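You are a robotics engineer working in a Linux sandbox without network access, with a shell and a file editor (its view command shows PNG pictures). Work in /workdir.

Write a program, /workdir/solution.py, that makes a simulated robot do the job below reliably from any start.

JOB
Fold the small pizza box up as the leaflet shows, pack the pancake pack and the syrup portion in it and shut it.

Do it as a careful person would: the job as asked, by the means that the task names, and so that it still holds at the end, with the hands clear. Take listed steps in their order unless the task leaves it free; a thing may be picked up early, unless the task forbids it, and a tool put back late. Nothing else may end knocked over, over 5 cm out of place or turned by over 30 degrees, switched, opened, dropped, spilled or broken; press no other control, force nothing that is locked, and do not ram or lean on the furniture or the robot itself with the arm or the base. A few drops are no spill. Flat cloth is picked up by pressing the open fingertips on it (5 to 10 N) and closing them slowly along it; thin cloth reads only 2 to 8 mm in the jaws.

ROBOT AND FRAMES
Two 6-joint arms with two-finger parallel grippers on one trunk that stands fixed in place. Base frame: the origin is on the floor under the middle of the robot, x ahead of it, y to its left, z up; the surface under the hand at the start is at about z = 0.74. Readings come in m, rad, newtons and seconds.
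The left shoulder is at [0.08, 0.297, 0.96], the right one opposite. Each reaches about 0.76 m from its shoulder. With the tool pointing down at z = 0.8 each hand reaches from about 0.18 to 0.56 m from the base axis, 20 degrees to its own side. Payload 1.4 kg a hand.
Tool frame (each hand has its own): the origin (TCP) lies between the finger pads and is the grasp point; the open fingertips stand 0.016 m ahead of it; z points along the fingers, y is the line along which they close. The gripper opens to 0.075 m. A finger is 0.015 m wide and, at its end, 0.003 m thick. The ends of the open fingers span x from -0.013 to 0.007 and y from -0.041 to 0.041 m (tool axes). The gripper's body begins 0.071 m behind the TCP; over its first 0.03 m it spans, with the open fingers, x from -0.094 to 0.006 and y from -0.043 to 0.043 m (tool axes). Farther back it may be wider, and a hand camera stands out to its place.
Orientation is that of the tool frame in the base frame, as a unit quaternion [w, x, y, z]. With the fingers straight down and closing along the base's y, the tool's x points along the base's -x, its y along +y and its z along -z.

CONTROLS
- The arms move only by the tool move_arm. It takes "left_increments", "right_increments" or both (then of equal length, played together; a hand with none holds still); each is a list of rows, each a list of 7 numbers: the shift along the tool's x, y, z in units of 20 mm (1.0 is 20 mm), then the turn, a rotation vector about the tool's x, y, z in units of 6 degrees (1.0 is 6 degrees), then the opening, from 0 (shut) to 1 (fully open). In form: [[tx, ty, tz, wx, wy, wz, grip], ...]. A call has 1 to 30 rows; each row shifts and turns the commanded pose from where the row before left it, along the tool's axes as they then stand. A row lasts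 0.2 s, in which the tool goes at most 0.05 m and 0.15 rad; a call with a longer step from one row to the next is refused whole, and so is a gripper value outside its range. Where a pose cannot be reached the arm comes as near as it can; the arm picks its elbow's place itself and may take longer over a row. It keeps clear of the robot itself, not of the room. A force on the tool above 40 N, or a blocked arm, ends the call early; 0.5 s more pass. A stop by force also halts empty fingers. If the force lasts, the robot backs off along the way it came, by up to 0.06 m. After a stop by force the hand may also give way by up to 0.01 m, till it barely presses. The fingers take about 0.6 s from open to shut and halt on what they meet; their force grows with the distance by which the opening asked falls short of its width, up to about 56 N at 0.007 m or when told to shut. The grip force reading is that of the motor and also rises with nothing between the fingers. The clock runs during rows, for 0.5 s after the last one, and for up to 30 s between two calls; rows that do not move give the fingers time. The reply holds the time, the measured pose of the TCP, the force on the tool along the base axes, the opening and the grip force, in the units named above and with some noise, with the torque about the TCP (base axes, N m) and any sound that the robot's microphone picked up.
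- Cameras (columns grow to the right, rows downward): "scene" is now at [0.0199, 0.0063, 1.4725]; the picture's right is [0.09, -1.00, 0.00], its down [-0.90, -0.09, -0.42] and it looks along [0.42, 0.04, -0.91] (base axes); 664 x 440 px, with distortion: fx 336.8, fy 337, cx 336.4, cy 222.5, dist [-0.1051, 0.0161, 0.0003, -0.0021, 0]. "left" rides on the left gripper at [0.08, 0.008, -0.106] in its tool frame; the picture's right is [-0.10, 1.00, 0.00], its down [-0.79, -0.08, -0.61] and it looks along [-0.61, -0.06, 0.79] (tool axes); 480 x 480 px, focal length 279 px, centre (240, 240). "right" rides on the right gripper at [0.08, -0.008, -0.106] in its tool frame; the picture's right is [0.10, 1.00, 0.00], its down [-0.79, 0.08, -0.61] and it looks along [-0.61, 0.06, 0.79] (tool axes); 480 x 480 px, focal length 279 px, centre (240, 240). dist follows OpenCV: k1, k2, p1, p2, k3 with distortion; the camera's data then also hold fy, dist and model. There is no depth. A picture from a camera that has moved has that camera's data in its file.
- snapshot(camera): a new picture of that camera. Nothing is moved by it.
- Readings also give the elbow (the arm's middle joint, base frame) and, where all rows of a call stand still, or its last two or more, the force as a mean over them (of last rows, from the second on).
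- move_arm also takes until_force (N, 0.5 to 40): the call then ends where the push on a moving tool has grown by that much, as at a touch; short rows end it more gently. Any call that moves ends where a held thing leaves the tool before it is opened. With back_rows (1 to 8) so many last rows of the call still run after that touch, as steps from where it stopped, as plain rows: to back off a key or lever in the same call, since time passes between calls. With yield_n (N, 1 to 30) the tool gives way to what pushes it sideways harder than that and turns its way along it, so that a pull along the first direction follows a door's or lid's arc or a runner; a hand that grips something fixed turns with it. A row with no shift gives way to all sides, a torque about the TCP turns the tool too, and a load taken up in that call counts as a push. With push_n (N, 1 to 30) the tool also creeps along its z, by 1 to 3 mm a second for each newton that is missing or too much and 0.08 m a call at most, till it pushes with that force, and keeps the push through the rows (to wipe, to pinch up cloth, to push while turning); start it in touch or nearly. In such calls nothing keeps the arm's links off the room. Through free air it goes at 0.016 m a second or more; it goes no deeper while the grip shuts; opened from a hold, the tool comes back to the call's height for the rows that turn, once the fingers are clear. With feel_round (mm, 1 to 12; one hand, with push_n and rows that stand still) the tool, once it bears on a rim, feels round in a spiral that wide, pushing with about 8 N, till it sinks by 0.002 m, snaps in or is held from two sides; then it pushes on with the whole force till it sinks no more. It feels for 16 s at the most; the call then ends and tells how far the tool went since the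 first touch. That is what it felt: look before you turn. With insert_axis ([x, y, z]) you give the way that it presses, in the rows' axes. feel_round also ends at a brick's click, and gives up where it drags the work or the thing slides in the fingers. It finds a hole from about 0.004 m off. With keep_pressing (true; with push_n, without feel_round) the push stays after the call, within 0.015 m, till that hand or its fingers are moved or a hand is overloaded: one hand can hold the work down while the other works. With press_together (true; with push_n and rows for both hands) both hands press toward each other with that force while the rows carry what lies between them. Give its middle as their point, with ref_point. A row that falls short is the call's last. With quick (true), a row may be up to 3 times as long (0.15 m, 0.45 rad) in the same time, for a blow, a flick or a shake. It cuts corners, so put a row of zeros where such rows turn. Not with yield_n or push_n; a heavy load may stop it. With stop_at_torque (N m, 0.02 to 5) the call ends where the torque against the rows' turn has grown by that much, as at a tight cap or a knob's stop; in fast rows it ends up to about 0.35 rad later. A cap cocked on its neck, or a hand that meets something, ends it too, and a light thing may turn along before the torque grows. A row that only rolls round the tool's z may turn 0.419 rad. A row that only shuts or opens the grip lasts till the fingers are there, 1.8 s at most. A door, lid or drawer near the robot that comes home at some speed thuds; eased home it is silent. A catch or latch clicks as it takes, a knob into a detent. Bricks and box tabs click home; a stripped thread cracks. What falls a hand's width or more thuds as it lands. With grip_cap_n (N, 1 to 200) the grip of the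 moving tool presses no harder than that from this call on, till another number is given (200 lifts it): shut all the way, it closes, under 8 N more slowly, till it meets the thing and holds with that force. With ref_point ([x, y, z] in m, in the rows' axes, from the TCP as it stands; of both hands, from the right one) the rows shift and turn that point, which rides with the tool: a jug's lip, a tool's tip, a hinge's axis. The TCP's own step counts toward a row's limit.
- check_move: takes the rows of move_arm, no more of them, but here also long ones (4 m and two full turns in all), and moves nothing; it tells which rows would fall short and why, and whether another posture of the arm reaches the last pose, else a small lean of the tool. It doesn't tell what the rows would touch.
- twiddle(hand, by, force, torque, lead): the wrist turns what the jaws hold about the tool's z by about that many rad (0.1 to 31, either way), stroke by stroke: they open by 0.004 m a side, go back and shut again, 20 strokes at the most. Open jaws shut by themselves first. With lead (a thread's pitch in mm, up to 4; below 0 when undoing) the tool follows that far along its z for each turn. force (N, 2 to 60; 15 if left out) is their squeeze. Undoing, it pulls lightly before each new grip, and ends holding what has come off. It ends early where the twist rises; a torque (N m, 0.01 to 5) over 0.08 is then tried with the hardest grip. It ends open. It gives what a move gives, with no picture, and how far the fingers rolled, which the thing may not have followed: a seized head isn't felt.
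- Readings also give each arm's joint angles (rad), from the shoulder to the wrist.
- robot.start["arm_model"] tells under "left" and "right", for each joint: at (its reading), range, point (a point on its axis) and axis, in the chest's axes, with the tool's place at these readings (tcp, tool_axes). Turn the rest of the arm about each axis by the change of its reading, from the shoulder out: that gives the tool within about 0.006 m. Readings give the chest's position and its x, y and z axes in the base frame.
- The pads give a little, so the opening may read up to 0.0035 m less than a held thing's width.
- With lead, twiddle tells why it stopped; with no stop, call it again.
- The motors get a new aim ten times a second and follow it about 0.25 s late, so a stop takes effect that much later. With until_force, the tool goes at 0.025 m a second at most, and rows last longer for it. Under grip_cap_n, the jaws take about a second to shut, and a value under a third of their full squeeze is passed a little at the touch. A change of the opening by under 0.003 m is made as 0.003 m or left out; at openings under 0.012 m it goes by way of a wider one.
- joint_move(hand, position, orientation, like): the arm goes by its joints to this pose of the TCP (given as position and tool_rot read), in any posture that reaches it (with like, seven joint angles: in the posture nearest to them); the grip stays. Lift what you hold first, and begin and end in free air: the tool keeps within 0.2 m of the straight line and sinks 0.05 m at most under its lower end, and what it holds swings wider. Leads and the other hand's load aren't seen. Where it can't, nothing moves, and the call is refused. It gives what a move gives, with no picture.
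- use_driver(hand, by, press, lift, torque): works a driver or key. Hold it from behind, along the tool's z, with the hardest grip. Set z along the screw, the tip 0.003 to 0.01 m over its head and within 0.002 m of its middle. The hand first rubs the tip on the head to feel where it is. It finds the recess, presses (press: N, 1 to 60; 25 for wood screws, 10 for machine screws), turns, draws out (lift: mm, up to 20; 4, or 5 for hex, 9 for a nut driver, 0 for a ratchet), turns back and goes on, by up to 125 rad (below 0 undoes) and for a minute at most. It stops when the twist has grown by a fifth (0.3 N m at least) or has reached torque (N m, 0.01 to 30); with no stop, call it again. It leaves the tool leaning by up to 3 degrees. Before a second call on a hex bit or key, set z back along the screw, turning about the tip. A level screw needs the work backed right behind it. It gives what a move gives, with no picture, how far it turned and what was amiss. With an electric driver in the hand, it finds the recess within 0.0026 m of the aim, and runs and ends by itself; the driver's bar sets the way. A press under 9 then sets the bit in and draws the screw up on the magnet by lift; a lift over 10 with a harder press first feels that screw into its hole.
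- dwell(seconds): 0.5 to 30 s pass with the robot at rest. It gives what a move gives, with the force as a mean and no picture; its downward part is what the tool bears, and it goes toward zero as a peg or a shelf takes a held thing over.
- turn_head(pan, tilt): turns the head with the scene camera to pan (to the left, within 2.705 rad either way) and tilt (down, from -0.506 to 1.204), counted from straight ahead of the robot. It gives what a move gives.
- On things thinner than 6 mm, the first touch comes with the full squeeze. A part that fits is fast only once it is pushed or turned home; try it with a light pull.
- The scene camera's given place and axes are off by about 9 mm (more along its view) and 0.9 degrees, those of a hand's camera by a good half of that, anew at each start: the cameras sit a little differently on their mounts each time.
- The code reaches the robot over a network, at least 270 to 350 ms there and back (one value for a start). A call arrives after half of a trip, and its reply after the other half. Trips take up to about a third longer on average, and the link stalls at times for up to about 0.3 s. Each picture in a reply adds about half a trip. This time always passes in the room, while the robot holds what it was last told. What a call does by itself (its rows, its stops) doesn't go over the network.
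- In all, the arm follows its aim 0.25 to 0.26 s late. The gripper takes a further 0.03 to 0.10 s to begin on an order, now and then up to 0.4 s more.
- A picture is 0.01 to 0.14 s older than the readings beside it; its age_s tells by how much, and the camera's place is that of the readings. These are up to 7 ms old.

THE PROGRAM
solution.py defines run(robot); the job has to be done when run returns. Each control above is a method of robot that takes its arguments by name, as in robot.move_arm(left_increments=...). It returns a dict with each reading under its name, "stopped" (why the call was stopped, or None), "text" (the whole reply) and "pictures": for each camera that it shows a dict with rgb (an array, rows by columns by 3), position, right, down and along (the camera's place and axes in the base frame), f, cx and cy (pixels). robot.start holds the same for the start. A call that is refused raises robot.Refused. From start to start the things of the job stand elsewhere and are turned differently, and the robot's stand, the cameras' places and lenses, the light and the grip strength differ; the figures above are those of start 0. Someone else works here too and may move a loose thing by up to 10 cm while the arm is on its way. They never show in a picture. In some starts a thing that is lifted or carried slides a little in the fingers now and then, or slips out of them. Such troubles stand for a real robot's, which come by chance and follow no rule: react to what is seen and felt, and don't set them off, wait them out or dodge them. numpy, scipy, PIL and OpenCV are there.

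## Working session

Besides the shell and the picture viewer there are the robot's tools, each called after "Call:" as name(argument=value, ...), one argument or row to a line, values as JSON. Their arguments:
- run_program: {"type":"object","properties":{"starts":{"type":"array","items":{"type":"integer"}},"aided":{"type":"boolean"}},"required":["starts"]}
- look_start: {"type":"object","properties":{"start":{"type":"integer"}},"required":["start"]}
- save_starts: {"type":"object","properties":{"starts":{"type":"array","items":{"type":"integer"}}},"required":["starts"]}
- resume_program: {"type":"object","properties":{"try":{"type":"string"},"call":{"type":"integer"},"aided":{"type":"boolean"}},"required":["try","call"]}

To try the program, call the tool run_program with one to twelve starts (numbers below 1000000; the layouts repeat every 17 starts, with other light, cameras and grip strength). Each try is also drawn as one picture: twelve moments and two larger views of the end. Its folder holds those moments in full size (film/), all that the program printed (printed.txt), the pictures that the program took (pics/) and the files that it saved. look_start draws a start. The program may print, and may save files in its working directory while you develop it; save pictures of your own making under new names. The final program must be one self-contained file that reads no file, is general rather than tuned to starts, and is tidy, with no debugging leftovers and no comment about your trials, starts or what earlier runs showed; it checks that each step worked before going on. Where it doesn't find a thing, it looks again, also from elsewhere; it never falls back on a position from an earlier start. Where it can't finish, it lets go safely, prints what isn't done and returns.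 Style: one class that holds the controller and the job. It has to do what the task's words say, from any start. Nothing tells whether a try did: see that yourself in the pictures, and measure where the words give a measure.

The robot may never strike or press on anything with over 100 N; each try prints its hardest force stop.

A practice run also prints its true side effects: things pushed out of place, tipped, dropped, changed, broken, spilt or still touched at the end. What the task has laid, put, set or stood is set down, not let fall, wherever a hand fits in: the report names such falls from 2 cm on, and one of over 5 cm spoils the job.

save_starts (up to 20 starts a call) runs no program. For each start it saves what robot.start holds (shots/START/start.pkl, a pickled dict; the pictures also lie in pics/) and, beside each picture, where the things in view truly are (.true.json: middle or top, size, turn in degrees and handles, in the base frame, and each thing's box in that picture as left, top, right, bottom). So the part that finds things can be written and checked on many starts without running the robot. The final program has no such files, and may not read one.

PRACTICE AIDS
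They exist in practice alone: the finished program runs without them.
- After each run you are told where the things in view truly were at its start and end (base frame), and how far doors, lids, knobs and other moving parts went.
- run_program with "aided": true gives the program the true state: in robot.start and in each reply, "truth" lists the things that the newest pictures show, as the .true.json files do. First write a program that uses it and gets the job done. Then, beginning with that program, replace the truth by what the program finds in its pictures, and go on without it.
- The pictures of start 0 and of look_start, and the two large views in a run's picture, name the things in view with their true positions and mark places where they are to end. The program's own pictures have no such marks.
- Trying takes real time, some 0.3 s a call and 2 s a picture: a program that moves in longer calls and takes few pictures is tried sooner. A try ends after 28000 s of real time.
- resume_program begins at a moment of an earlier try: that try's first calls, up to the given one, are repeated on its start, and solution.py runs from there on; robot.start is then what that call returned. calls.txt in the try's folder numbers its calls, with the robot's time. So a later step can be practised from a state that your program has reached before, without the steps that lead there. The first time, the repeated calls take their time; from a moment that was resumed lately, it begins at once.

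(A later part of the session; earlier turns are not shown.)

```bash
cd /workdir; cat d2/d_ctl.py; cat d2/f_plan.py
```

```text
class PizzaBoxJob:
    def __init__(self, robot):
        self.robot, self.reply = robot, robot.start
        self.flaws = dict(USUAL_FLAWS)
        self.skew = {name: np.zeros(6) for name in ("scene", *HANDS)}  # true less given pose of each camera
        self.front, self.back = HANDS  # the hands at the front wall's end and at the lid's
        self.leaflet = self.edge = None
        self.calibrated = self.locked = self.jolted = self.shut = False
        self.clicks, self.share, self.inset, self.nip, self.ajar = 0, 1, INSET, 0, AJAR[False]
        self.worked = set()  # the creases that have been bent
        self.wanted = None  # the thing that is being fetched
        self.tray = None  # the waypoint at which the front hand holds the front wall, while it does
        self.box, self.angle = ROOM, dict.fromkeys(CREASES, 0.0)
        self.things, self.packed = {}, {}  # the poses of those on the table, and of those in the box in its frame
        self.command, self.aim, self.mount, self.unsure = {}, {}, {}, set()
        for hand in HANDS:
            self.adopt(hand)
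            (p, R), (c, C) = self.read(hand), given_pose(robot.start["pictures"][hand])
            self.mount[hand] = (c - p) @ R, R.T @ C
        self.unsure.clear()

    # ---- Moving the arms

    def read(self, hand):
        w, *xyz = self.reply[hand + "_tool_rot"]
        R = Rotation.from_quat([*xyz, w]).as_matrix()
        return 1000 * vec(*self.reply[hand + "_position"]) + R @ TIP, R

    def width(self, hand):
        return 1000 * self.reply[hand + "_grip_width"]

    def laden(self, hand):
        return bool(self.wanted) and abs(self.width(hand) - SIZES[self.wanted][1]) < 12

    def pose(self, hand):
        return true_pose(hand, self.flaws[hand], *self.read(hand))

    def tip(self, hand):
        """Where a hand's fingertips are in the box's frame."""
        return (self.pose(hand)[0] - self.box[0]) @ self.box[1]

    def adopt(self, hand):
        """Takes the readings for the command, which is roughly right after a stop."""
        width = self.aim[hand][3] if hand in self.aim else min(OPEN, self.width(hand))
        self.command[hand] = self.read(hand)
        self.aim[hand] = (*self.pose(hand), np.zeros(6), width)
        self.unsure.add(hand)

    def room(self, poses):
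        """How many mm the arms keep from their limits, each other and what stands around, along the poses' last axis."""
        room, balls, n = {}, [], len(HULL)
        off_plate = lambda b: (np.hypot(np.maximum(b[..., 0] - 170, 0), np.maximum(b[..., 2] - 866, 0)) - GUARD[:, 4]).min(-1)
        for hand, (p, R, wrench, width) in poses.items():
            q, spare = motor_angles(hand, self.flaws[hand], p, R)
            b = hull(hand, p, R, width)
            balls.append(guard(hand, q))
            room[hand, "reach"] = 3 * spare
            room[hand, "joints"] = 150 * np.minimum(q - LIMITS[0], LIMITS[1] - q).min(-1)
            room[hand, "table"] = (b[..., 2] - TABLE - RADII)[..., :n - 1].min(-1)
            room[hand, "plate"] = off_plate(balls[-1])
            if np.abs(wrench[..., :3]).max() > 5:
                q = wound_up(hand, q, wrench)
                room[hand, "force"] = np.minimum(off_plate(guard(hand, q)), 8 + 150 * np.minimum(q - LIMITS[0], LIMITS[1] - q).min(-1))
                room[hand, "strain"] = 125 - np.linalg.norm(forward(hand, q)[0][3][0] - p, axis=-1)
            if self.leaflet:
                room[hand, "leaflet"] = (self.off_leaflet(b) - RADII).min(-1)
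                room[hand, "edge"] = np.where(p[..., 2] < TABLE + 8, ((b[..., n::len(FINGERS), :] - self.edge[0]) @ self.edge[1]).min(-1), 99)
            for name in self.things.keys() - {self.wanted}:
                room[hand, name] = (self.off_thing(name, b) - RADII).min(-1)
        if len(balls) > 1:
            gaps = np.linalg.norm(balls[0][..., None, :] - balls[1][..., None, :, :], axis=-1)
            room["arms"] = (gaps - GUARD[:, 4] - GUARD[:, 4:]).min((-1, -2))
        return {key: value.min(-1) for key, value in room.items()}

    def goods(self):
        """The poses in the room of the things to pack, wherever they are."""
        return self.things | {name: (self.box[0] + self.box[1] @ p, self.box[1] @ R) for name, (p, R) in self.packed.items()}

    def off_leaflet(self, points):
        origin, axes, size = self.leaflet
        return np.linalg.norm(np.maximum(np.abs((points - origin) @ axes) - size, 0), axis=-1)

    def off_thing(self, name, points):
        (origin, axes), half = self.goods()[name], SIZES[name] / 2
        return np.linalg.norm(np.maximum(np.abs((points - origin) @ axes - half * Z) - half, 0), axis=-1)

    def margins(self, rows):
        """The room along rows for one or both hands, the other hand staying where it is."""
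        n = max(map(len, rows.values()))
        room = self.room({hand: columns(rows.get(hand, [self.aim[hand]]), n) for hand in HANDS})
        return {key: value for key, value in room.items() if key == "arms" or key[0] in rows}

    def margin(self, rows):
        return min(self.margins(rows).values())

    def rows(self, hand, path, frame=None):
        """The rows of a path from its own first waypoint on."""
        return sample(self.aim[hand], [dict(path[0], rows=1)] + path[1:], frame or self.box)

    def move(self, hand, path, cap=200, tag="", **other):
        """Follows waypoints in the box's frame, the other hand keeping step with its own."""
        if not self.play({h: sample(self.aim[h], mine, self.box) for h, mine in {hand: path, **other}.items()}, cap, tag):
            raise Mishap("a hand was stopped")

    def play(self, rows, cap=200, tag=""):
        """The soft joints are wound up beyond each pose by as much as gives the forces asked for."""
        self.audit(rows)
        n, goals = max(map(len, rows.values())), {}
        for hand, mine in rows.items():
            p, R, wrench, width = columns(mine, n)
            q = wound_up(hand, motor_angles(hand, self.flaws[hand], p, R)[0], wrench)
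            goals[hand] = list(zip(*forward(hand, np.clip(q, *LIMITS))[0][3], np.minimum(width, OPEN)))
            self.aim[hand] = mine[-1]
        table, source = {hand: [] for hand in rows}, []
        for i in range(n):
            legs = {}
            for hand in rows:
                (p0, R0), (p1, R1, _) = self.command[hand], goals[hand][i]
                legs[hand] = p1 - R1 @ TIP - p0 + R0 @ TIP, logm(R0.T @ R1)
            k = 1 + int(max(max(np.linalg.norm(d) / 48, np.linalg.norm(w) / 0.145) for d, w in legs.values()))
            source += [i] * k
            for hand, (d, w) in legs.items():
                for j in range(k):
                    shift = (self.command[hand][1] @ expm(w * j / k)).T @ d / k
                    table[hand].append([*map(float, np.r_[shift / 20, np.degrees(w) / k / 6, goals[hand][i][2] / OPEN])])
                self.command[hand] = goals[hand][i][:2]
        for i in range(0, len(source), 30):
            self.reply = self.robot.move_arm(grip_cap_n=cap, **{hand + "_increments": part[i:i + 30] for hand, part in table.items()})
            self.clicks += "click" in self.reply.get("heard", "")
            if self.reply["stopped"] or any("out of reach" in key for key in self.reply):
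                self.show(rows, tag, True)
                return self.carry_on(rows, source[i:], cap)
        self.show(rows, tag, False)
        return True

    def carry_on(self, rows, source, cap):
        """After a stop. Plays the rest of the rows if all that happened is that open jaws lost touch with the card."""
        aims, loss = dict(self.aim), re.search(r"row (\d+) \((\w+) hand\): the held thing left", self.reply["stopped"] or "")
        for hand in HANDS:
            self.adopt(hand)
        if not loss:
            return False
        rest = {hand: rows.get(hand, [])[source[int(loss[1]) - 1]:] or [aims[hand]] for hand in HANDS}
        return rest[loss[2]][0][3] > 0 and self.play(rest, cap)

    def reseat(self, hand):
        """After a stop the command's whereabouts are lost; a move by the joints in free air sets it anew."""
        p, R = self.read(hand)
        *xyz, w = Rotation.from_matrix(R).as_quat()
        for shift in (10 * Z, 15 * X, 15 * np.sign(FOOT[hand][1]) * Y):
            try:
                self.reply = self.robot.joint_move(hand=hand, position=((p + shift - R @ TIP) / 1000).tolist(), orientation=[w, *xyz],
                                                   like=self.reply[hand + "_joint angles"])
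            except self.robot.Refused:
                continue
            self.adopt(hand)
            self.command[hand] = p + shift, R
            self.unsure.discard(hand)
            return

    def clearance(self, hand, rows):
        """For each row, how far the hand and the forearm stay from the card and the table."""
        card = np.concatenate([t + CARD[name] @ Q.T for name, (t, Q) in placements(self.angle, self.box).items()])
        p, R, width = columns(rows, len(rows), (0, 1, 3))
        balls, radii = hull(hand, p, R, width), RADII
        if self.laden(hand):
            ends = vec(-1, 1)[:, None] * (SIZES[self.wanted][0] / 2 - 20) * R[:, None, :, 0]
            balls, radii = np.concatenate([balls, p[:, None] + ends], 1), np.r_[radii, 25, 25]
        return (np.minimum(cKDTree(card).query(balls)[0], balls[..., 2] - TABLE) - radii).min(1)

    def route(self, hand, start, end):
        """Rows through free air: away from the start, across by the joints, and in to the end."""
        rest = (*forward(hand, np.radians([0, 10, -10, 65, 0, 0]))[0][3], np.zeros(6), end[3])

        def across(a, b):
            q0, q1 = inverse(hand, *a[:2])[0], inverse(hand, *b[:2])[0]
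            n = 2 + int(max(np.abs(q1 - q0).max() / 0.11, np.linalg.norm(b[0] - a[0]) / 38))
            return [(p, R, np.zeros(6), end[3]) for p, R in zip(*forward(hand, np.linspace(q0, q1, n)[1:])[0][3])]

        def exits(row):
            ways = [[step(by=up * Z - back * row[1][:, 2], speed=25)]
                    for up, back in ((0, 0), (30, 0), (0, 40), (70, 0), (40, 50), (120, 0), (0, 100), (80, 80), (180, 0))]
            ways += [[step(by=-back * row[1][:, 2], speed=25), step(by=up * Z, speed=25)] for up, back in ((90, 70), (130, 110))]
            ways = [sample(row, way, ROOM) for way in ways]
            floor, room = min(self.clearance(hand, [row])[0], 25) - 6, min(self.margin({hand: [row]}), 10) - 6
            return [way for way in ways if self.clearance(hand, way).min() >= floor and self.margin({hand: way}) >= room] or ways[:1]

        options = [(leave, via, enter) for leave in exits(start) for enter in exits(end) for via in ([], [rest])]
        best = None
        for leave, via, enter in sorted(options, key=lambda o: len(o[0]) + 14 * len(o[1]) + len(o[2])):
            stops = [leave[-1], *via, enter[-1]]
            middle = sum((across(a, b) for a, b in zip(stops, stops[1:])), [])
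            room = min(self.clearance(hand, middle).min() - 15, self.margin({hand: middle}))
            if best is None or room > best[0]:
                best = room, leave + middle + enter[-2::-1] + [end]
            if room >= 12:
                break
        self.note("route", round(best[0]), len(best[1])) if best[0] < 8 else 0
        return best[1]

    def travel(self, hand, goal, frame=None, cap=200):
        if hand == self.front:
            self.free_tray()
        for _ in range(2):
            if hand in self.unsure:
                if self.aim[hand][0][2] < TABLE + 75:
                    self.play({hand: sample(self.aim[hand], [step(by=Z * (TABLE + 80 - self.aim[hand][0][2]))], ROOM)}, cap)
                self.reseat(hand)
            if not self.play({hand: self.route(hand, self.aim[hand], self.rows(hand, [goal], frame)[0])}, cap, "travel"):
                raise Mishap("the way is blocked")
            if np.linalg.norm(self.read(hand)[0] - self.command[hand][0]) < 14:
                return
            self.note("astray", I(self.read(hand)[0] - self.command[hand][0]))
            self.adopt(hand)

    def park(self, *hands):
        for hand in hands:
            side = np.sign(FOOT[hand][1])
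            goal = step(vec(270, 420 * side, 960), down(30 * side, 5), width=OPEN)
            if np.linalg.norm(self.aim[hand][0] - goal["p"]) > 25:
                self.travel(hand, goal, ROOM)

    # ---- Choosing how to do a thing, and where on the table

    def choose(self, way, busy=None, enough=20):
        """The room, the option and the rows of the first option with enough room, else of the one with most.

        `busy` holds the rows that the other hand goes through meanwhile; the hand itself then counts as at its path's end.
        """
        best = -np.inf, None, None
        for option in way.options:
            rows = self.rows(way.hand, sum(way.make(*option), []))
            room = min(self.room({way.hand: columns(rows, 0)}).values())
            if self.wanted and room > best[0]:
                room = min(room, self.clearance(way.hand, rows[:4]).min() + 4)
            if busy and room > best[0]:
                mine = rows[-1:] if len(busy) > 1 else rows
                room = min(room, self.room({way.hand: columns(mine, 0), self.other(way.hand): columns(busy, 0)})["arms"] + 3)
            if room > best[0]:
                best = room, option, rows
            if room >= enough:
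                break
        return best

    def other(self, hand):
        return self.front if hand == self.back else self.back

    def room_for(self, work, hold=None):
        """The room for some manoeuvres of one hand and for the other hand's hold, and the rows of the former."""
        rooms, options, _ = zip(*map(self.choose, work))
        rows = sum((self.rows(way.hand, sum(way.make(*option)[:way.held], [])) for way, option in zip(work, options) if way.held != 0), [])
        return min(*rooms, self.choose(hold, rows)[0] if hold else 99), rows

    def approach(self, way, busy=None, cap=200):
        """Brings the hand to the start of a manoeuvre and gives its parts, made from a fresh look at things."""
        for _ in range(4):
            room, option, rows = self.choose(way, busy or [self.aim[self.other(way.hand)]])
            self.note("choose", round(room)) if room < 8 else 0
            if room < -12:
                raise Mishap("there is no room")
            far = np.linalg.norm(rows[0][0] - self.aim[way.hand][0]) > 30
            self.travel(way.hand, way.make(*option)[0][0], cap=cap)
            if far:
                self.see()
            parts = way.make(*option)
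            rows = self.rows(way.hand, sum(parts, []))
            if np.linalg.norm(rows[0][0] - self.aim[way.hand][0]) < 12 and self.margin({way.hand: rows}) > -20:
                return parts
        raise Mishap("things keep moving")

    def room_at(self, way, origins, axes, enough=30):
        """Roughly, the room for a manoeuvre with the box at each of many places."""
        best, mirror = np.full(len(origins), -99.0), mirroring(self.box[1])
        for option in way.options:
            left = best < enough
            if left.any():
                p, R, wrench, width = columns(extremes(self.rows(way.hand, sum(way.make(*option), []), ROOM)), 0)
                turned = lambda v: v @ axes[left].swapaxes(1, 2)
                p, wrench = origins[left, None] + turned(p), np.concatenate([turned(wrench[:, :3]), mirror[1] * turned(wrench[:, 3:])], -1)
                room = self.room({way.hand: (p, axes[left, None] @ R * mirror, wrench, np.broadcast_to(width, p.shape[:-1]))})
                best[left] = np.maximum(best[left], np.min(list(room.values()), 0))
        return best

    def card_room(self, origins, axes):
        """How far the card keeps from the leaflet, the robot and the space over the things, and its floor from the table's edge."""
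        card = np.concatenate([t + CARD[name] @ Q.T for name, (t, Q) in placements(self.angle, ROOM).items()])
        card, height = origins[:, None] + card @ axes.swapaxes(1, 2), card[:, 2]
        room = [self.off_leaflet(card), card[..., 0] - np.where(card[..., 2] > 830, 180, 105), (card[:, :len(CARD["floor"])] - self.edge[0]) @ self.edge[1] + 10]
        room += [self.off_thing(name, card - height[:, None] * Z) - np.maximum(height - 50, 0) / 3 for name in self.things]
        return np.min([part.min(1) for part in room], 0)

    def drags(self):
        """The holds with which the box can be slid: on the tray's front, on a raised side, or else on the flat card."""
        if self.tray:
            return [self.tray_hold()]
        names = [name for name in ("RS", "LS") if self.angle[name] > 55] or [name for name in ("RS", "LS") if self.angle[name] > 15]
        drags = [Way(hand, lambda name, *how: side_grip(name, self.angle[name], *how), [(name, y * end, lean * end)])
                 for name in names for hand, end in ((self.back, 1), (self.front, -1)) for y, lean in ((10, 15), (40, 28))]
        pins = [Way(hand, lambda *how: [pin(*how, 6, 60), UNPIN], [(vec(x, 30 * end, 3), down(-90 * end + swing, 15))])
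                for hand, end in ((self.back, 1), (self.front, -1)) for x in (0, -45) for swing in (-40 * end, 0)]
        roomy = lambda ways, least: [way for way in ways if self.choose(way)[0] > least]
        return roomy(drags, 2) or roomy(drags, -5) or roomy(pins, -5)

    def better_place(self, jobs, enough):
        """A drag, and the places and turns through which it takes the box to more room; None if there is none.

        Each job is some work and a hold, and room for any one of them will do.
        """
        (origin, axes), here = self.box, max(self.room_for(*job)[0] for job in jobs)
        if self.tray:
            here = min(here, self.card_room(origin[None], axes[None])[0] + 5)
        drags = here < enough and self.drags()
        if not drags:
            return None
        turns = 0 if isinstance(drags[0].options[0][0], np.ndarray) else 10
        grid = np.array(product(range(-13, 14), range(-12, 13), range(-turns, turns + 1)))
        origins, frames = origin + grid * (20, 25, 0), turn(Z, 8 * grid[:, 2]) @ axes
        aside = lambda p: np.abs(p * mirroring(axes) - (410, 70, TABLE))
        near = (aside(origins) < np.maximum((135, 160, 1), aside(origin) + 1)).all(1) & (frames[:, 0, 0] < max(-0.68, axes[0, 0] + 0.01)) | (np.abs(grid) < 2).all(1)
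        grid, origins, frames = grid[near], origins[near], frames[near]
        card, start = self.card_room(origins, frames), np.abs(grid).sum(1).argmin()
        a, b = cKDTree(grid).query_pairs(1.8, output_type="ndarray").T
        costs, before = [], []
        for drag in drags:
            p, R, wrench, width = self.rows(drag.hand, drag.make(*drag.options[0])[0], ROOM)[-1]
            reach = self.room_at(Way(drag.hand, lambda: [[step(p, R, width=width)]], [()]), origins, frames)
            toll = 0.45 + np.maximum(12 - card, 0) / 3 + np.maximum(14 - reach, 0) / 3
            graph = coo_matrix((np.linalg.norm(grid[a] - grid[b], axis=1) * (toll[a] + toll[b]) / 2, (a, b)), (len(grid),) * 2)
            for found, part in zip((costs, before), dijkstra(graph, False, start, True)):
                found.append(part)
        cost, best = np.min(costs, 0), (here + 2, None)
        for work, hold in jobs:
            room = np.minimum(card + 5, 30)
            for way in work + [hold] * bool(hold):
                left = room - cost > max(best[0], -40)
                room[~left] = -np.inf
                room[left] = np.minimum(room[left], self.room_at(way, origins[left], frames[left]))
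            for _ in range(24):
                i = (room - cost).argmax()
                if min(room[i], 20) - cost[i] > best[0]:
                    self.box = origins[i], frames[i]
                    best = max(best, (min(room[i], self.room_for(work, hold)[0], 20) - cost[i], i), key=lambda pair: pair[0])
                    room[np.abs(grid - grid[i]).max(1) < 2] = -np.inf
        self.box, route = (origin, axes), [best[1]]
        if best[1] is None:
            return None
        self.note("place", round(here), "->", round(best[0] + cost[best[1]]), "cost", round(cost[best[1]]), grid[best[1]])
        which = np.argmin(costs, 0)[best[1]]
        while route[-1] != start:
            route.append(before[which][route[-1]])
        return drags[which], origins[route[::-1]], 8 * grid[route[::-1], 2]

    def place(self, *jobs):
        """Slides the box over the table till there is room for one of these jobs."""
        for enough in (12, 4, 0, -5):
            found = self.better_place(jobs, enough)
            if not found:
                return
            drag, origins, spins = found
            hand, release = drag.hand, []
            self.park(self.other(hand))
            if not self.tray:
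                grip, release = self.approach(drag)
                self.move(hand, grip, tag="drag")
            (origin, axes), (p, R, wrench, width) = self.box, self.aim[hand]
            p = vec(*p[:2], max(p[2], self.pose(hand)[0][2] - 3))
            if np.linalg.norm(origin - origins[0]) < 15 and self.width(hand) > 0.8:
                stops = np.c_[origins, spins]
                stops = np.concatenate([np.linspace(a, b, 4)[1:] for a, b in zip(stops, stops[1:])] + [stops[-1:]] * 2)
                force = min(-3, wrench[2]) * (Z - 0.45 * unit(origins[-1] - origins[-2]))
                rows = [(goal + Q @ (p - origin), Q @ R, np.r_[force, 0 * Z], width) for goal, Q in zip(stops[:, :3], turn(Z, stops[:, 3]))]
                self.box = origins[-1], turn(Z, spins[-1]) @ axes
                if not self.play({hand: rows}, TRAY_GRIP if self.tray else 200, "slide"):
                    raise Mishap("the box is stuck")
            if release:
                self.move(hand, release)
            name = drag.options[0][0]
            self.see(**{name: max(35, self.angle[name])} if isinstance(name, str) else {})
```

```bash
cd /workdir; cat d2/e_see.py
```

```text
    # ---- Seeing

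    def camera(self, name, given, flaws, skew):
        """The true pose of a camera from the given one."""
        p, R = given
        if name in HANDS:
            c, C = self.mount[name]
            p, R = true_pose(name, flaws[name], p - R @ C.T @ c, R @ C.T)
            p, R = p + R @ c, R @ C
        return p + R @ skew[name][:3], R @ expm(skew[name][3:])

    def look(self, name):
        picture = self.robot.snapshot(camera=name)["pictures"][name]
        view = dict(picture, name=name, given=given_pose(picture))
        view["p"], view["R"] = self.camera(name, view["given"], self.flaws, self.skew)
        solids = []
        for hand in HANDS:
            (p, R), width = self.pose(hand), self.width(hand)
            solids += [p + (FINGER + width / 2 * Y) * (1, side, 1) @ R.T for side in (1, -1)] + [p + PALM @ R.T]
            if self.laden(hand):
                solids.append(p + CUBE * (SIZES[self.wanted] / 2 + (8, 4, 16)) @ R.T)
            if hand != name:
                solids += [c + (r + (3 if link == 3 else -7)) * BALL for c, (link, *_, r) in zip(hull(hand, p, R, width), HULL)]
        if self.edge and name == "scene":
            solids.append(vec(90, 0, 845) + CUBE * (76, 420, 3))
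        return develop(view, paint(view, solids), paint(view, slabs(self.box, self.angle) if self.edge else []))

    def survey(self):
        """Finds the flat blank with the arms out of the way. If its lid lies to the left, the job is done in mirror image."""
        flat = slabs(ROOM, self.angle)
        for pan, tilt in ((0.05, 1.12), (0.05, 0.95), (0.4, 1.1), (-0.3, 1.1)):
            self.reply = self.robot.turn_head(pan=pan, tilt=tilt)
            view = self.look("scene")
            pose = match(view, view["brown"], flat, TABLE_TOP, 600, np.arange(0, 360, 4))[1]
            (origin, axes), _, share, _ = align([dict(view)], pose, self.angle, dict(box=(30, 8), scene=(7, 0.7)), (6, 4, 3, 2, 2))
            if share > 0.6:
                mirrored = axes[0, 0] > 0
                self.box = origin, axes * vec(-1 if mirrored else 1, 1, 1)
                self.front, self.back = HANDS[::-1] if mirrored else HANDS
                self.edge, self.leaflet = self.edge or find_edge(view), find_leaflet(view)
                return view
        raise Unfinished("the blank is not to be seen")

    def vantage(self, hand, target, swing, pitch, roll, distance):
        """The waypoint in the room from which a hand's camera has the target above its fingers."""
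        ray = target - FOOT[hand]
        R = down(np.degrees(np.arctan2(ray[1], ray[0])) + swing, pitch, roll)
        return step(target - R @ (self.mount[hand][0] + distance * unit(vec(-0.35, 0, 1))), R, width=OPEN)

    def visit(self, hand, targets, way):
        """Brings a hand's camera to one of the targets from a given side, if there is room for that."""
        for distance, target in itertools.product((230, 280, 330), targets):
            goal = self.vantage(hand, target, *way, distance)
            rows = self.rows(hand, [goal], ROOM)
            if self.margin({hand: rows}) > 25 and self.clearance(hand, rows)[0] > 50:
                self.travel(hand, goal, ROOM)
                return True
        return False

    def tour(self, hand):
        """Pictures of the blank from many sides."""
        targets = sorted((self.box[0] + self.box[1] @ vec(x, y, 0) for x in (0, 60, -60) for y in (-70, 20, 110, 200)),
                         key=lambda p: np.linalg.norm(p - FOOT[hand] * (0, 0.5, 1) - 400 * X))
        views = [self.look(hand) for way in VIEWPOINTS if self.visit(hand, targets, way)]
        self.park(hand)
        return views

    def calibrate(self, views):
        """Finds the arms' flaws and the cameras' skew that explain where the views show the blank and the fingertips."""
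        doubt = np.r_[6, 6, 9, [0.011] * 3, [3.3, 3.3, 6, 0.006, 0.006, 0.005] * 2,
                      np.tile(np.r_[8, 3, 1.3, np.radians([0.5, 0.15, 0.3, 1.9, 1.7, 2.8]), 1, 1.1, 1.1], 2), 30, 30, 0.1]
        tips = {hand: (FINGERTIP + self.width(hand) / 2 * Y) * np.array([(1, 1, 1), (1, -1, 1)]) for hand in HANDS}
        mine = {name: [view for view in views if view["name"] == name] for name in ("scene", *HANDS)}

        def unpack(x):
            x = x * doubt
            flaws = {hand: USUAL_FLAWS[hand] + d for hand, d in zip(HANDS, x[18:42].reshape(2, 12))}
            return flaws, dict(zip(mine, x[:18].reshape(3, 6))), vec(*x[42:44], 0), expm(x[44] * Z)

        def predicted(name, given, flaws, skew, shift, spin):
            p, R = self.camera(name, given, flaws, skew)
            return self.box[0] + (p - self.box[0] - shift) @ spin, spin.T @ R

        def tip_pixels(hand, skew):
            c, C = self.mount[hand]
            return project(dict(mine[hand][0], p=c + C @ skew[:3], R=C @ expm(skew[3:])), tips[hand])

        def sighted(view, first):
            if first and view["name"] in HANDS:
                swivel(view, self.box)
                align([view], self.box, self.angle, {view["name"]: (25, 8)}, (20, 14, 10))
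            *_, share, information = align([view], self.box, self.angle, {view["name"]: (25, 8)}, (7, 5, 3, 2, 2))
            spread = np.linalg.inv(information[-7:, -7:] + np.diag(vec(*[100] * 3, 1, 1, 1, 0.4) ** -2))[:6, :6] / 3
            weight = np.linalg.cholesky(np.linalg.inv(spread + np.diag(vec(*[0.4] * 3, *[0.0012] * 3) ** 2))).T
            return *view["given"], view["p"], view["R"], weight * (share > 0.6)

        def misfits(x):
            model = unpack(x)
            errors = [(tip_pixels(hand, model[1][hand]) - seen[hand]).ravel() / 0.5 for hand in HANDS]
            for name, (c, C, p, R, weight) in sightings.items():
                c, C = predicted(name, (c, C), *model)
                error = apply(weight, np.c_[c - p, logm(C @ R.swapaxes(1, 2))])
                errors.append((error / (1 + (error ** 2).sum(1, keepdims=True) / 25) ** 0.25).ravel())
            return np.concatenate(errors + [x])

        x = np.zeros(len(doubt))
        light = {hand: np.percentile([view["light"] for view in mine[hand]], 80, axis=0) for hand in HANDS}
        seen = {hand: [fingertip(light[hand], guess) for guess in tip_pixels(hand, np.zeros(6))] for hand in HANDS}
        for first in (True, False):
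            for view in views:
                view["p"], view["R"] = predicted(view["name"], view["given"], *unpack(x))
            sightings = {name: columns([sighted(view, first) for view in mine[name]], 0, range(5)) for name in mine}
            fit = least_squares(misfits, x, max_nfev=12)
            x = fit.x
        self.debug = fit.fun
        self.flaws, self.skew, shift, spin = unpack(x)
        self.box = self.box[0] + shift, spin @ self.box[1]
        for hand in HANDS:
            self.aim[hand] = (*true_pose(hand, self.flaws[hand], *self.command[hand]), *self.aim[hand][2:])

    def clutter(self, view, but=None):
        """The pixels of the leaflet and of the things to pack."""
        origin, axes, size = self.leaflet
        solids = [origin + CUBE * (size + 8) @ axes.T] + [p + SKINS[name] @ R.T for name, (p, R) in self.goods().items() if name != but]
        return cv2.dilate(paint(view, solids), np.ones((5, 5))) > 0

    def spot(self, name, view, pose, reach, in_box=False):
        """The score and the pose of a thing to pack in a view. It is warmer than the table, and both redder and paler than the card."""
        card, tint = paint(view, slabs(self.box, self.angle)), view["tint"]
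        odd = np.where(cv2.dilate(card, np.ones((5, 5))), 0, (tint - 0.05) / 0.025)
        inside = (cv2.erode(card, np.ones((5, 5))) > 0) & np.isfinite(tint)
        if in_box and inside.any():
            odd[inside] = 8 * np.abs(tint[inside] / np.median(tint[inside]) - 1.05) - 3
        odd = np.float32(np.where(self.clutter(view, name), 0, np.nan_to_num(np.clip(odd, -1, 1))))
        for reach, turns in ((reach, np.arange(0, 180, 9)), (25, np.arange(-12, 13, 3))):
            score, pose = match(view, odd, [SKINS[name]], pose, reach, turns if SIZES[name][0] > SIZES[name][1] else [0])
        return score, pose

    def find(self, name, views):
        """Seeks a thing all over the table and in the box, looking from elsewhere while it doesn't show."""
        self.things.pop(name, None)
        places = [(TABLE_TOP, 700)] + [(self.box, 110, True)] * self.locked
        lookouts = product([self.box[0]] * self.locked + [vec(420, y, TABLE) for y in (380, -380, 150, -150)], VIEWPOINTS[:2], HANDS)
        for target, way, hand in [(None, None, None)] + lookouts:
            if hand:
                self.park(self.other(hand))
                views = [self.look("scene"), self.look(hand)] if self.visit(hand, [target], way) else []
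            score, (p, R) = max([(0, ROOM)] + [self.spot(name, view, *place) for view in views for place in places], key=lambda found: found[0])
            if score > 0.55:
                inside = (p - self.box[0]) @ self.box[1], self.box[1].T @ R
                if self.locked and (np.abs(inside[0] + SKINS[name] @ inside[1].T - 8 * Y) < (73, 77, 50)).all():
                    self.packed[name] = inside
                else:
                    self.things[name] = p, R
                return
        raise Unfinished(f"the {name} is not to be seen")

    def bent(self):
        """The creases that have been worked and are free to move."""
        fixed = [*LOCKED] * bool(self.locked or self.tray) + ["RB", "LB"] * ("BW" in self.worked) + ["RW", "LW"] * self.wings_in()
        return [name for name in CREASES if name in self.worked and name not in fixed + ["BW"] * self.lid_low() + ["WT"]]

    def fit(self, views, expected, loose, start=None):
        """Fits the box to the views, searching through all angles of the loose creases. Returns how well it fits, the box and its angles."""
        spread = {name: 3 if name in self.bent() else 0.1 for name in CREASES} | dict.fromkeys(loose, 6) | {"WT": 0.5}
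        spread.update(box=(25, 6), scene=(0.7, 0.07), left=(1.5, 0.4), right=(1.5, 0.4))
        box, angle, _, _ = align([dict(views[0])], start or self.box, expected, spread, (12, 8, 5, 3))
        for _ in range(2):
            angle = settled(angle)
            for crease in loose:
                tried = angle[crease] + np.arange(-120, 120, 1.5 if crease in ("BW", "LID") else 3)
                tried = [a for a in tried if possible(crease, angle | {crease: a})] or [expected[crease]]
                angle[crease] = max(tried, key=lambda a: evidence(views, box, angle | {crease: a}, crease) - min(abs(a - expected[crease]) / 4, 7))
            copies = [dict(view) for view in views]
            box, angle, share, _ = align(copies, box, angle, spread | {"box": (4, 1.5)}, (5, 3, 2, 2) if loose else (9, 5, 3, 2, 2))
            if share > 0.93:
                break
        return share - 2 * np.mean([misfit(view, box, angle) for view in copies]), box, settled(angle)

    def perceive(self, views, loose):
        """Fits the box where it is expected. Failing that, seeks it all round, in the other shapes that it may have taken."""
        for view in views:
            view["clutter"] = self.clutter(view)
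        best = self.fit(views, self.angle, loose)
        if best[0] < 0.85:
            shapes = LID_SHAPES if "BW" in self.worked else FRONT_SHAPES if "FW" in self.bent() else []
            starts = []
            for shape in [{}] + shapes:
                angle = self.angle | shape
                found = match(views[0], np.where(views[0]["clutter"], 0, views[0]["brown"]), slabs(ROOM, angle), self.box, 170, np.arange(-42, 43, 6))[1]
                for box in (self.box, found):
                    box, fitted, share, _ = align([dict(views[0])], box, angle, dict.fromkeys(shape, 8) | dict(box=(25, 6), scene=(0.7, 0.07)), (10, 6, 4, 3))
                    starts.append((share - 2 * misfit(views[0], box, fitted), fitted, box))
            for (_, angle, box), creases in itertools.product(sorted(starts, key=lambda start: -start[0])[:3], (self.bent(), [])):
                quality, *fit = self.fit(views, angle, creases, box)
                best = max(best, (quality - 0.04, *fit), key=lambda fit: fit[0])
                if best[0] > 0.85:
                    break
        return best

    def faces_box(self, hand):
        (p, R), (c, C) = self.pose(hand), self.mount[hand]
        local = (np.concatenate(slabs(self.box, self.angle)) - p - R @ c) @ R @ C
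        return (np.abs(local[:, :2]).max(1) < 0.8 * local[:, 2]).mean() > 0.15

    def see(self, least=0.62, **guess):
        """Looks at the box and the things. The creases named have just been worked, and may stand near the angles given."""
        self.angle.update(guess)
        self.worked.update(guess)
        for _ in range(2):
            views = [self.look(name) for name in ("scene", *filter(self.faces_box, HANDS))]
            self.share, box, angle = self.perceive(views, [name for name in guess if name != "WT"])
            if self.share > 0.72:
                break
        if self.share < least:
            raise Mishap("the box is not as expected")
        self.box, self.angle = box, angle
        views += [self.look(hand) for hand in HANDS if self.wanted in self.things and not self.faces_box(hand)
                  and np.linalg.norm(self.aim[hand][0] - self.things[self.wanted][0]) < 130]
        for name, pose in self.things.items():
            score, pose = max((self.spot(name, view, pose, 130) for view in views), key=lambda found: found[0])
            if score > 0.58:
                self.things[name] = pose
        return views
```

```bash
cd /workdir; sed -n 1,275p d2/g_job.py
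```

```text
    # ---- The steps of the leaflet

    def holding(self, hand, y, press, away=15):
        """A hold on the card's middle line, the hand leaning toward its own end of the box."""
        lean, headings = (away, (160, 190, 130)) if hand == self.front else (-away, (215, 190, 240))
        return Way(hand, lambda *R: [pin(vec(0, y, 3), turn(X, lean) @ down(*R), press)], [(h, p) for p in (18, 8, 26) for h in headings])

    def ready(self, work, hold=None):
        """Makes room for some work, and sets the other hand's hold or parks that hand."""
        self.place((work, hold))
        self.park(work[0].hand if hold else self.other(work[0].hand))
        if hold:
            self.move(hold.hand, self.approach(hold, self.room_for(work)[1])[0], tag="hold")

    def take(self, hand, path, cap=200):
        """Ends a path with card between the jaws."""
        self.move(hand, path, cap, "take")
        self.check_grip(hand)

    def check_grip(self, hand):
        if self.width(hand) < 0.8:
            raise Mishap("the card is not in the jaws")

    def slope(self, names):
        return max(0, sum(self.angle[name] for name in names))

    def prising(self, hand, names, out, length, spots):
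        return Way(hand, lambda crease, R0: prise(crease, out, length, R0, min(20, self.slope(names)), self.inset, NIPS[self.nip][1]), spots)

    def prise_up(self, way, names, enough):
        """Bends a panel that lies flat till it stays high enough for a finger to get under its edge."""
        for k in range(5):
            before = self.slope(names)
            plant, roll, leave = self.approach(way._replace(options=way.options[2 * k:] + way.options[:2 * k]))
            self.move(way.hand, plant, NIPS[self.nip][0], "plant")
            span = self.width(way.hand)
            if span > 35:
                self.move(way.hand, roll[:12], NIPS[self.nip][0], "roll12")
            caught = self.width(way.hand) > max(35, span - 16)
            self.move(way.hand, roll[12:] + leave if caught else leave[2 * (span <= 35):], 16, "roll")
            self.see(**{names[0]: self.angle[names[0]] + 12 * caught})
            self.inset = INSET if span > 35 else max(13, self.inset - 3)
            self.nip = 0 if self.slope(names) > before + 4 else (self.nip + 1) % len(NIPS)
            if self.slope(names) > enough:
                return
        raise Mishap("an edge won't rise")

    def either(self, job):
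        """Makes ready for a job of one manoeuvre with whichever hand has more room for it, and gives that manoeuvre."""
        jobs = [job(hand) for hand in (self.back, self.front)]
        self.place(*jobs)
        work, _ = max(jobs, key=lambda job: min(20, self.room_for(*job)[0]))
        self.park(self.other(work[0].hand))
        return work[0]

    def side_job(self, name, hand, stage):
        out = X if name == "RS" else -X

        def fold(crease, R0):
            take, radius = clamp(crease, out, 51, R0, np.clip(self.angle[name], 16, 66), 20)
            return take, swing(crease, out, radius, R0, 70, 138, 80), [step(width=36, rows=3), step(by=60 * Z)]

        end = 1 if hand == self.back else -1
        spots = [(81.5 * out + y * end * Y, down(-90 * end, lean)) for y in (0, 35, -35, 62, -62) for lean in (20, 28, 12)]
        return [self.prising(hand, [name], out, 51, spots) if stage == "lift" else Way(hand, fold, spots)], None

    def fold_side(self):
        room = lambda name: max(self.room_for(*self.side_job(name, hand, "fold"))[0] for hand in HANDS)
        name = max((name for name in ("RS", "LS") if self.angle[name] < 60), key=lambda name: (self.angle[name] > 15, min(12, room(name))))
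        if self.angle[name] < 16:
            self.prise_up(self.either(lambda hand: self.side_job(name, hand, "lift")), [name], 16)
        way = self.either(lambda hand: self.side_job(name, hand, "fold"))
        take, fold, leave = self.approach(way)
        self.take(way.hand, take)
        self.move(way.hand, fold[:len(fold) // 2 + 2], tag="fold")
        self.move(way.hand, fold[len(fold) // 2 + 2:] + leave)
        self.see(**{name: 76})

    def ear(self, name, tops=(135, 125, 105, 85), start=None):
        side, end = 1 if name[0] == "R" else -1, 1 if name[1] == "B" else -1

        def make(top, lean, flip):
            up, inward = hinge(side * X, min(84, self.angle[name[0] + "S"] + 3))
            foot = vec(81.5 * side, 83.2 * end, 1.5) + 24 * up
            return twist(foot, up, end * Y, inward, 38, 25, flip, lean, self.angle[name] if start is None else start, top, 60)

        return Way(self.back if end > 0 else self.front, make, product(tops, (0, 15, -15), (1, -1)))

    def ear_job(self, names):
        hold = self.holding(self.front, -170, 12) if names[0][1] == "B" else self.holding(self.back, 170, 12)
        return [self.ear(name, *more) for name in names for more in (([85], 0), ([130], 42))], hold

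    def fold_ears(self, names):
        work, hold = self.ear_job(names)
        if self.locked:
            self.grip_tray(work)
        else:
            self.ready(work, hold)
        for name in names + names:
            if self.angle[name] < 64:
                way = self.ear(name) if self.angle[name] < 30 else self.ear(name, (135, 125))
                take, fold, leave = self.approach(way)
                self.take(way.hand, take)
                self.move(way.hand, fold, tag="twist")
                self.move(way.hand, leave)
                self.see(**{name: 60})
        if self.locked:
            self.free_tray()
        else:
            self.move(hold.hand, UNPIN)

    def front_ways(self):
        def make(crease, R0):
            take, reach = clamp(crease, -Y, 52, R0, np.clip(self.slope(("IW", "WT")), 17, 55), 30)
            rise = [step(on_front(wall, bend, reach - 3.4), turn(-X, wall + bend - 90) @ R0, M=-100 * X, F=hinge(-Y, wall)[1], rows=1)
                    for wall, bend in between((0, 60), (92, 25))] + [step(M=-100 * X, F=2 * Y, rows=3)]
            return take, rise, [step(on_front(60, 30, reach - 3.4), R0, rows=6), step(width=50, rows=3), step(by=45 * Z)]

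        spots = [(vec(0, -141, 0), down(180, pitch)) for pitch in (15, 22, 8)]
        return Way(self.front, make, spots), self.prising(self.front, ("IW", "WT"), -Y, 52, spots), self.holding(self.back, 72, 18, 25)

    def raise_front(self):
        way, lift, hold = self.front_ways()
        if self.slope(("IW", "WT")) < 16:
            self.ready([lift, way])
            self.prise_up(lift, ("IW", "WT"), 16)
        self.ready([way], hold)
        take, rise, leave = self.approach(way)
        self.take(way.hand, take)
        self.move(way.hand, rise, tag="rise")
        self.move(way.hand, leave)
        self.move(hold.hand, UNPIN)
        self.see(FW=44, IW=20)

    def rolling(self):
        def steady(lean):
            return [side_grip("LS", self.angle["LS"], 50, lean)[0] + [on_side("LS", 90, 50, lean, F=-3 * Z, rows=3), step(F=-9 * Z, rows=2)]]

        def make(lean):
            bend = self.slope(("IW", "WT"))
            return roll_over(self.angle["FW"], bend, self.angle["RS"]) if bend < 65 else roll_again(self.angle["FW"], lean)

        return [Way(self.front, make, product((5, 15)))], Way(self.back, steady, product((25, 18, 32)))

    def seating(self, y=-83):
        return Way(self.back, lambda heading, x: [pin(vec(x, y, 55), down(heading, 8, 27), 8), [step(F=-22 * Z)]], product((245, 232, 220), (-55, -40)))

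    def seat_tabs(self):
        """The back hand presses on the pinched wall's top while the jaws drag the tabs over their slots, and ease to let them sink."""
        clicks, shift = self.clicks, -2
        self.approach(self.seating())
        for _ in range(4):
            x, y, _ = self.tip(self.front)
            self.move(self.front, [dict(self.tray, p=vec(x, y, 12))], TRAY_GRIP)
            touch, press = self.approach(self.seating(y + shift))
            self.move(self.back, touch, tag="seat")
            if self.tip(self.back)[2] > 45:
                self.move(self.back, press + [step(F=-26 * Z)], tag="seat")
                for cap in (14, 25, 40):
                    if self.clicks == clicks:
                        self.move(self.front, [step(width=15, rows=3), step(width=0, rows=6)], cap, tag="nip")
                    if self.clicks == clicks:
                        self.move(self.front, [step(width=15, rows=4)], cap, tag="ease")
            shift += np.clip(4 + self.tip(self.front)[1] - self.tip(self.back)[1], -4, 4)
            self.move(self.back, UNPIN)
            if self.clicks > clicks:
                return True
        return False

    def lock_front(self):
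        if self.angle["FW"] < 32:
            self.raise_front()
        if self.angle["FW"] < 32:
            raise Mishap("the front wall stays down")
        (way,), hold = job = self.rolling()
        self.ready(*job)
        self.check_grip(hold.hand)
        self.angle.update(LS=90, LF=85)
        push, over, pinch = self.approach(way)
        self.move(way.hand, push, tag="push")
        self.move(way.hand, over[:-2], tag="over")
        self.move(way.hand, over[-2:], tag="over")
        self.take(way.hand, pinch)
        self.move(hold.hand, [step(rows=2), step(width=30, rows=3), step(by=60 * Z)])
        self.tray = pinch[0]
        self.angle.update(LOCKED, WT=68, IW=112)
        self.see()
        self.place(([self.seating()], self.tray_hold()))
        clicked = self.seat_tabs()
        self.free_tray()
        self.angle.update(LOCKED if clicked else FRONT_SHAPES[2])
        self.see(**{name: self.angle[name] for name in ("FW", "RB", "LB")})
        self.locked = self.angle["FW"] > 80
        if self.locked:
            self.angle.update(LOCKED)

    def tray_hold(self):
        """The front hand's grip on the front wall: the one that it has, else a new one."""
        if self.tray:
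            return Way(self.front, lambda _: [[self.tray], []], [(None,)])
        return Way(self.front, lambda pitch: [tray_grip(pitch)], product((15, 25, 5)))

    def grip_tray(self, work):
        """The front hand holds the tray from now on, where there is room for the other hand's work."""
        if not self.tray:
            self.park(self.back)
            path, = self.approach(self.tray_hold())
            self.take(self.front, path, TRAY_GRIP)
            self.tray = dict(path[0], **path[1], width=0)
        self.place((work, self.tray_hold()))

    def free_tray(self):
        if self.tray:
            self.tray = None
            self.move(self.front, [step(width=40, rows=3), step(by=(66 - self.tip(self.front)[2]) * Z), step(by=vec(0, -25, 25))])

    def back_ways(self):
        def make(crease, R0):
            take, reach = clamp(crease, Y, 42.3, R0, np.clip(self.angle["FL"], 19, 55), 32)
            return take, *lift_lid(R0, reach + 8)

        spots = [(vec(0, 300.7, 0), down(180, pitch)) for pitch in (20, 28, 12)]
        return Way(self.back, make, spots), self.prising(self.back, ["FL"], Y, 42.3, spots), Way(self.front, tuck, product((32, 26, 38)))

    def lift_back(self):
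        """One hand lifts the lid by its flap while the other keeps the back ears in and the tray down."""
        way, lift, ears = self.back_ways()
        if self.angle["FL"] < 18:
            self.ready([lift, way])
            self.prise_up(lift, ["FL"], 18)
        self.place(([way], ears))
        self.park(self.front)
        take, rise, _ = self.approach(way)
        self.take(way.hand, take)
        self.angle.update(FL=54)
        self.move(ears.hand, self.approach(ears, self.rows(way.hand, rise))[0], tag="tuck")
        reach = np.linalg.norm((self.tip(way.hand) - vec(0, 300.7, 1.5))[1:])
        rise, leave = lift_lid(turn(X, 32) @ take[0]["R"], np.clip(reach, 15, 40))
        self.move(way.hand, rise[:len(rise) * 2 // 3], tag="first")
        self.move(way.hand, rise[len(rise) * 2 // 3:], tag="first")
        self.move(way.hand, leave)
        self.move(ears.hand, UNTUCK)
        self.angle.update(RB=82, LB=82)
        self.see(BW=26, LID=5, FL=10)

    def shoving(self):
        return Way(self.back, lambda pitch: shove(pitch, self.angle["BW"], self.angle["LID"]), product((20, 28, 12)))

    def raise_back(self):
        """Pushes the back wall upright, so that the lid stays well off the table."""
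        if self.angle["RW"] < 30 and self.slope(("BW", "LID")) < 16:
            self.lift_back()
        elif self.angle["BW"] < 8 or self.slope(("BW", "LID")) < 12:
            self.work_lid(Way(self.back, lambda pitch: lift_folded_lid(*self.lid_angles(), down(180, pitch)), product((20, 32, 44))), BW=26, LID=5, FL=35)
        if self.angle["BW"] < 8 or self.slope(("BW", "LID")) < 12:
            raise Mishap("the back wall stays down")
        way = self.shoving()
        self.grip_tray([way])
        push, ease = self.approach(way)
        self.move(self.front, [step(F=-6 * Z)])
        self.move(self.back, push, tag="shove")
        self.move(self.back, ease)
        self.see(BW=40, LID=self.angle["LID"])

    def wing(self, name):
        def make(end, lean, flip):
            out, (p, up, inward) = X if name == "RW" else -X, on_lid(self.angle["BW"], self.angle["LID"], 118)
            return twist(p + 77.2 * out, up, out, inward, 26, 30, flip, lean, self.angle[name], end, 130)

        return Way(self.back, make, product((138, 128), (30, 22) if name == "RW" else (20, 10, 30, 0), (1, -1)))

    def flap(self):
        return Way(self.back, lambda end, pitch: bend_flap(*self.lid_angles(), down(180, pitch), end), product((125, 115, 105), (35, 45, 25)))
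```

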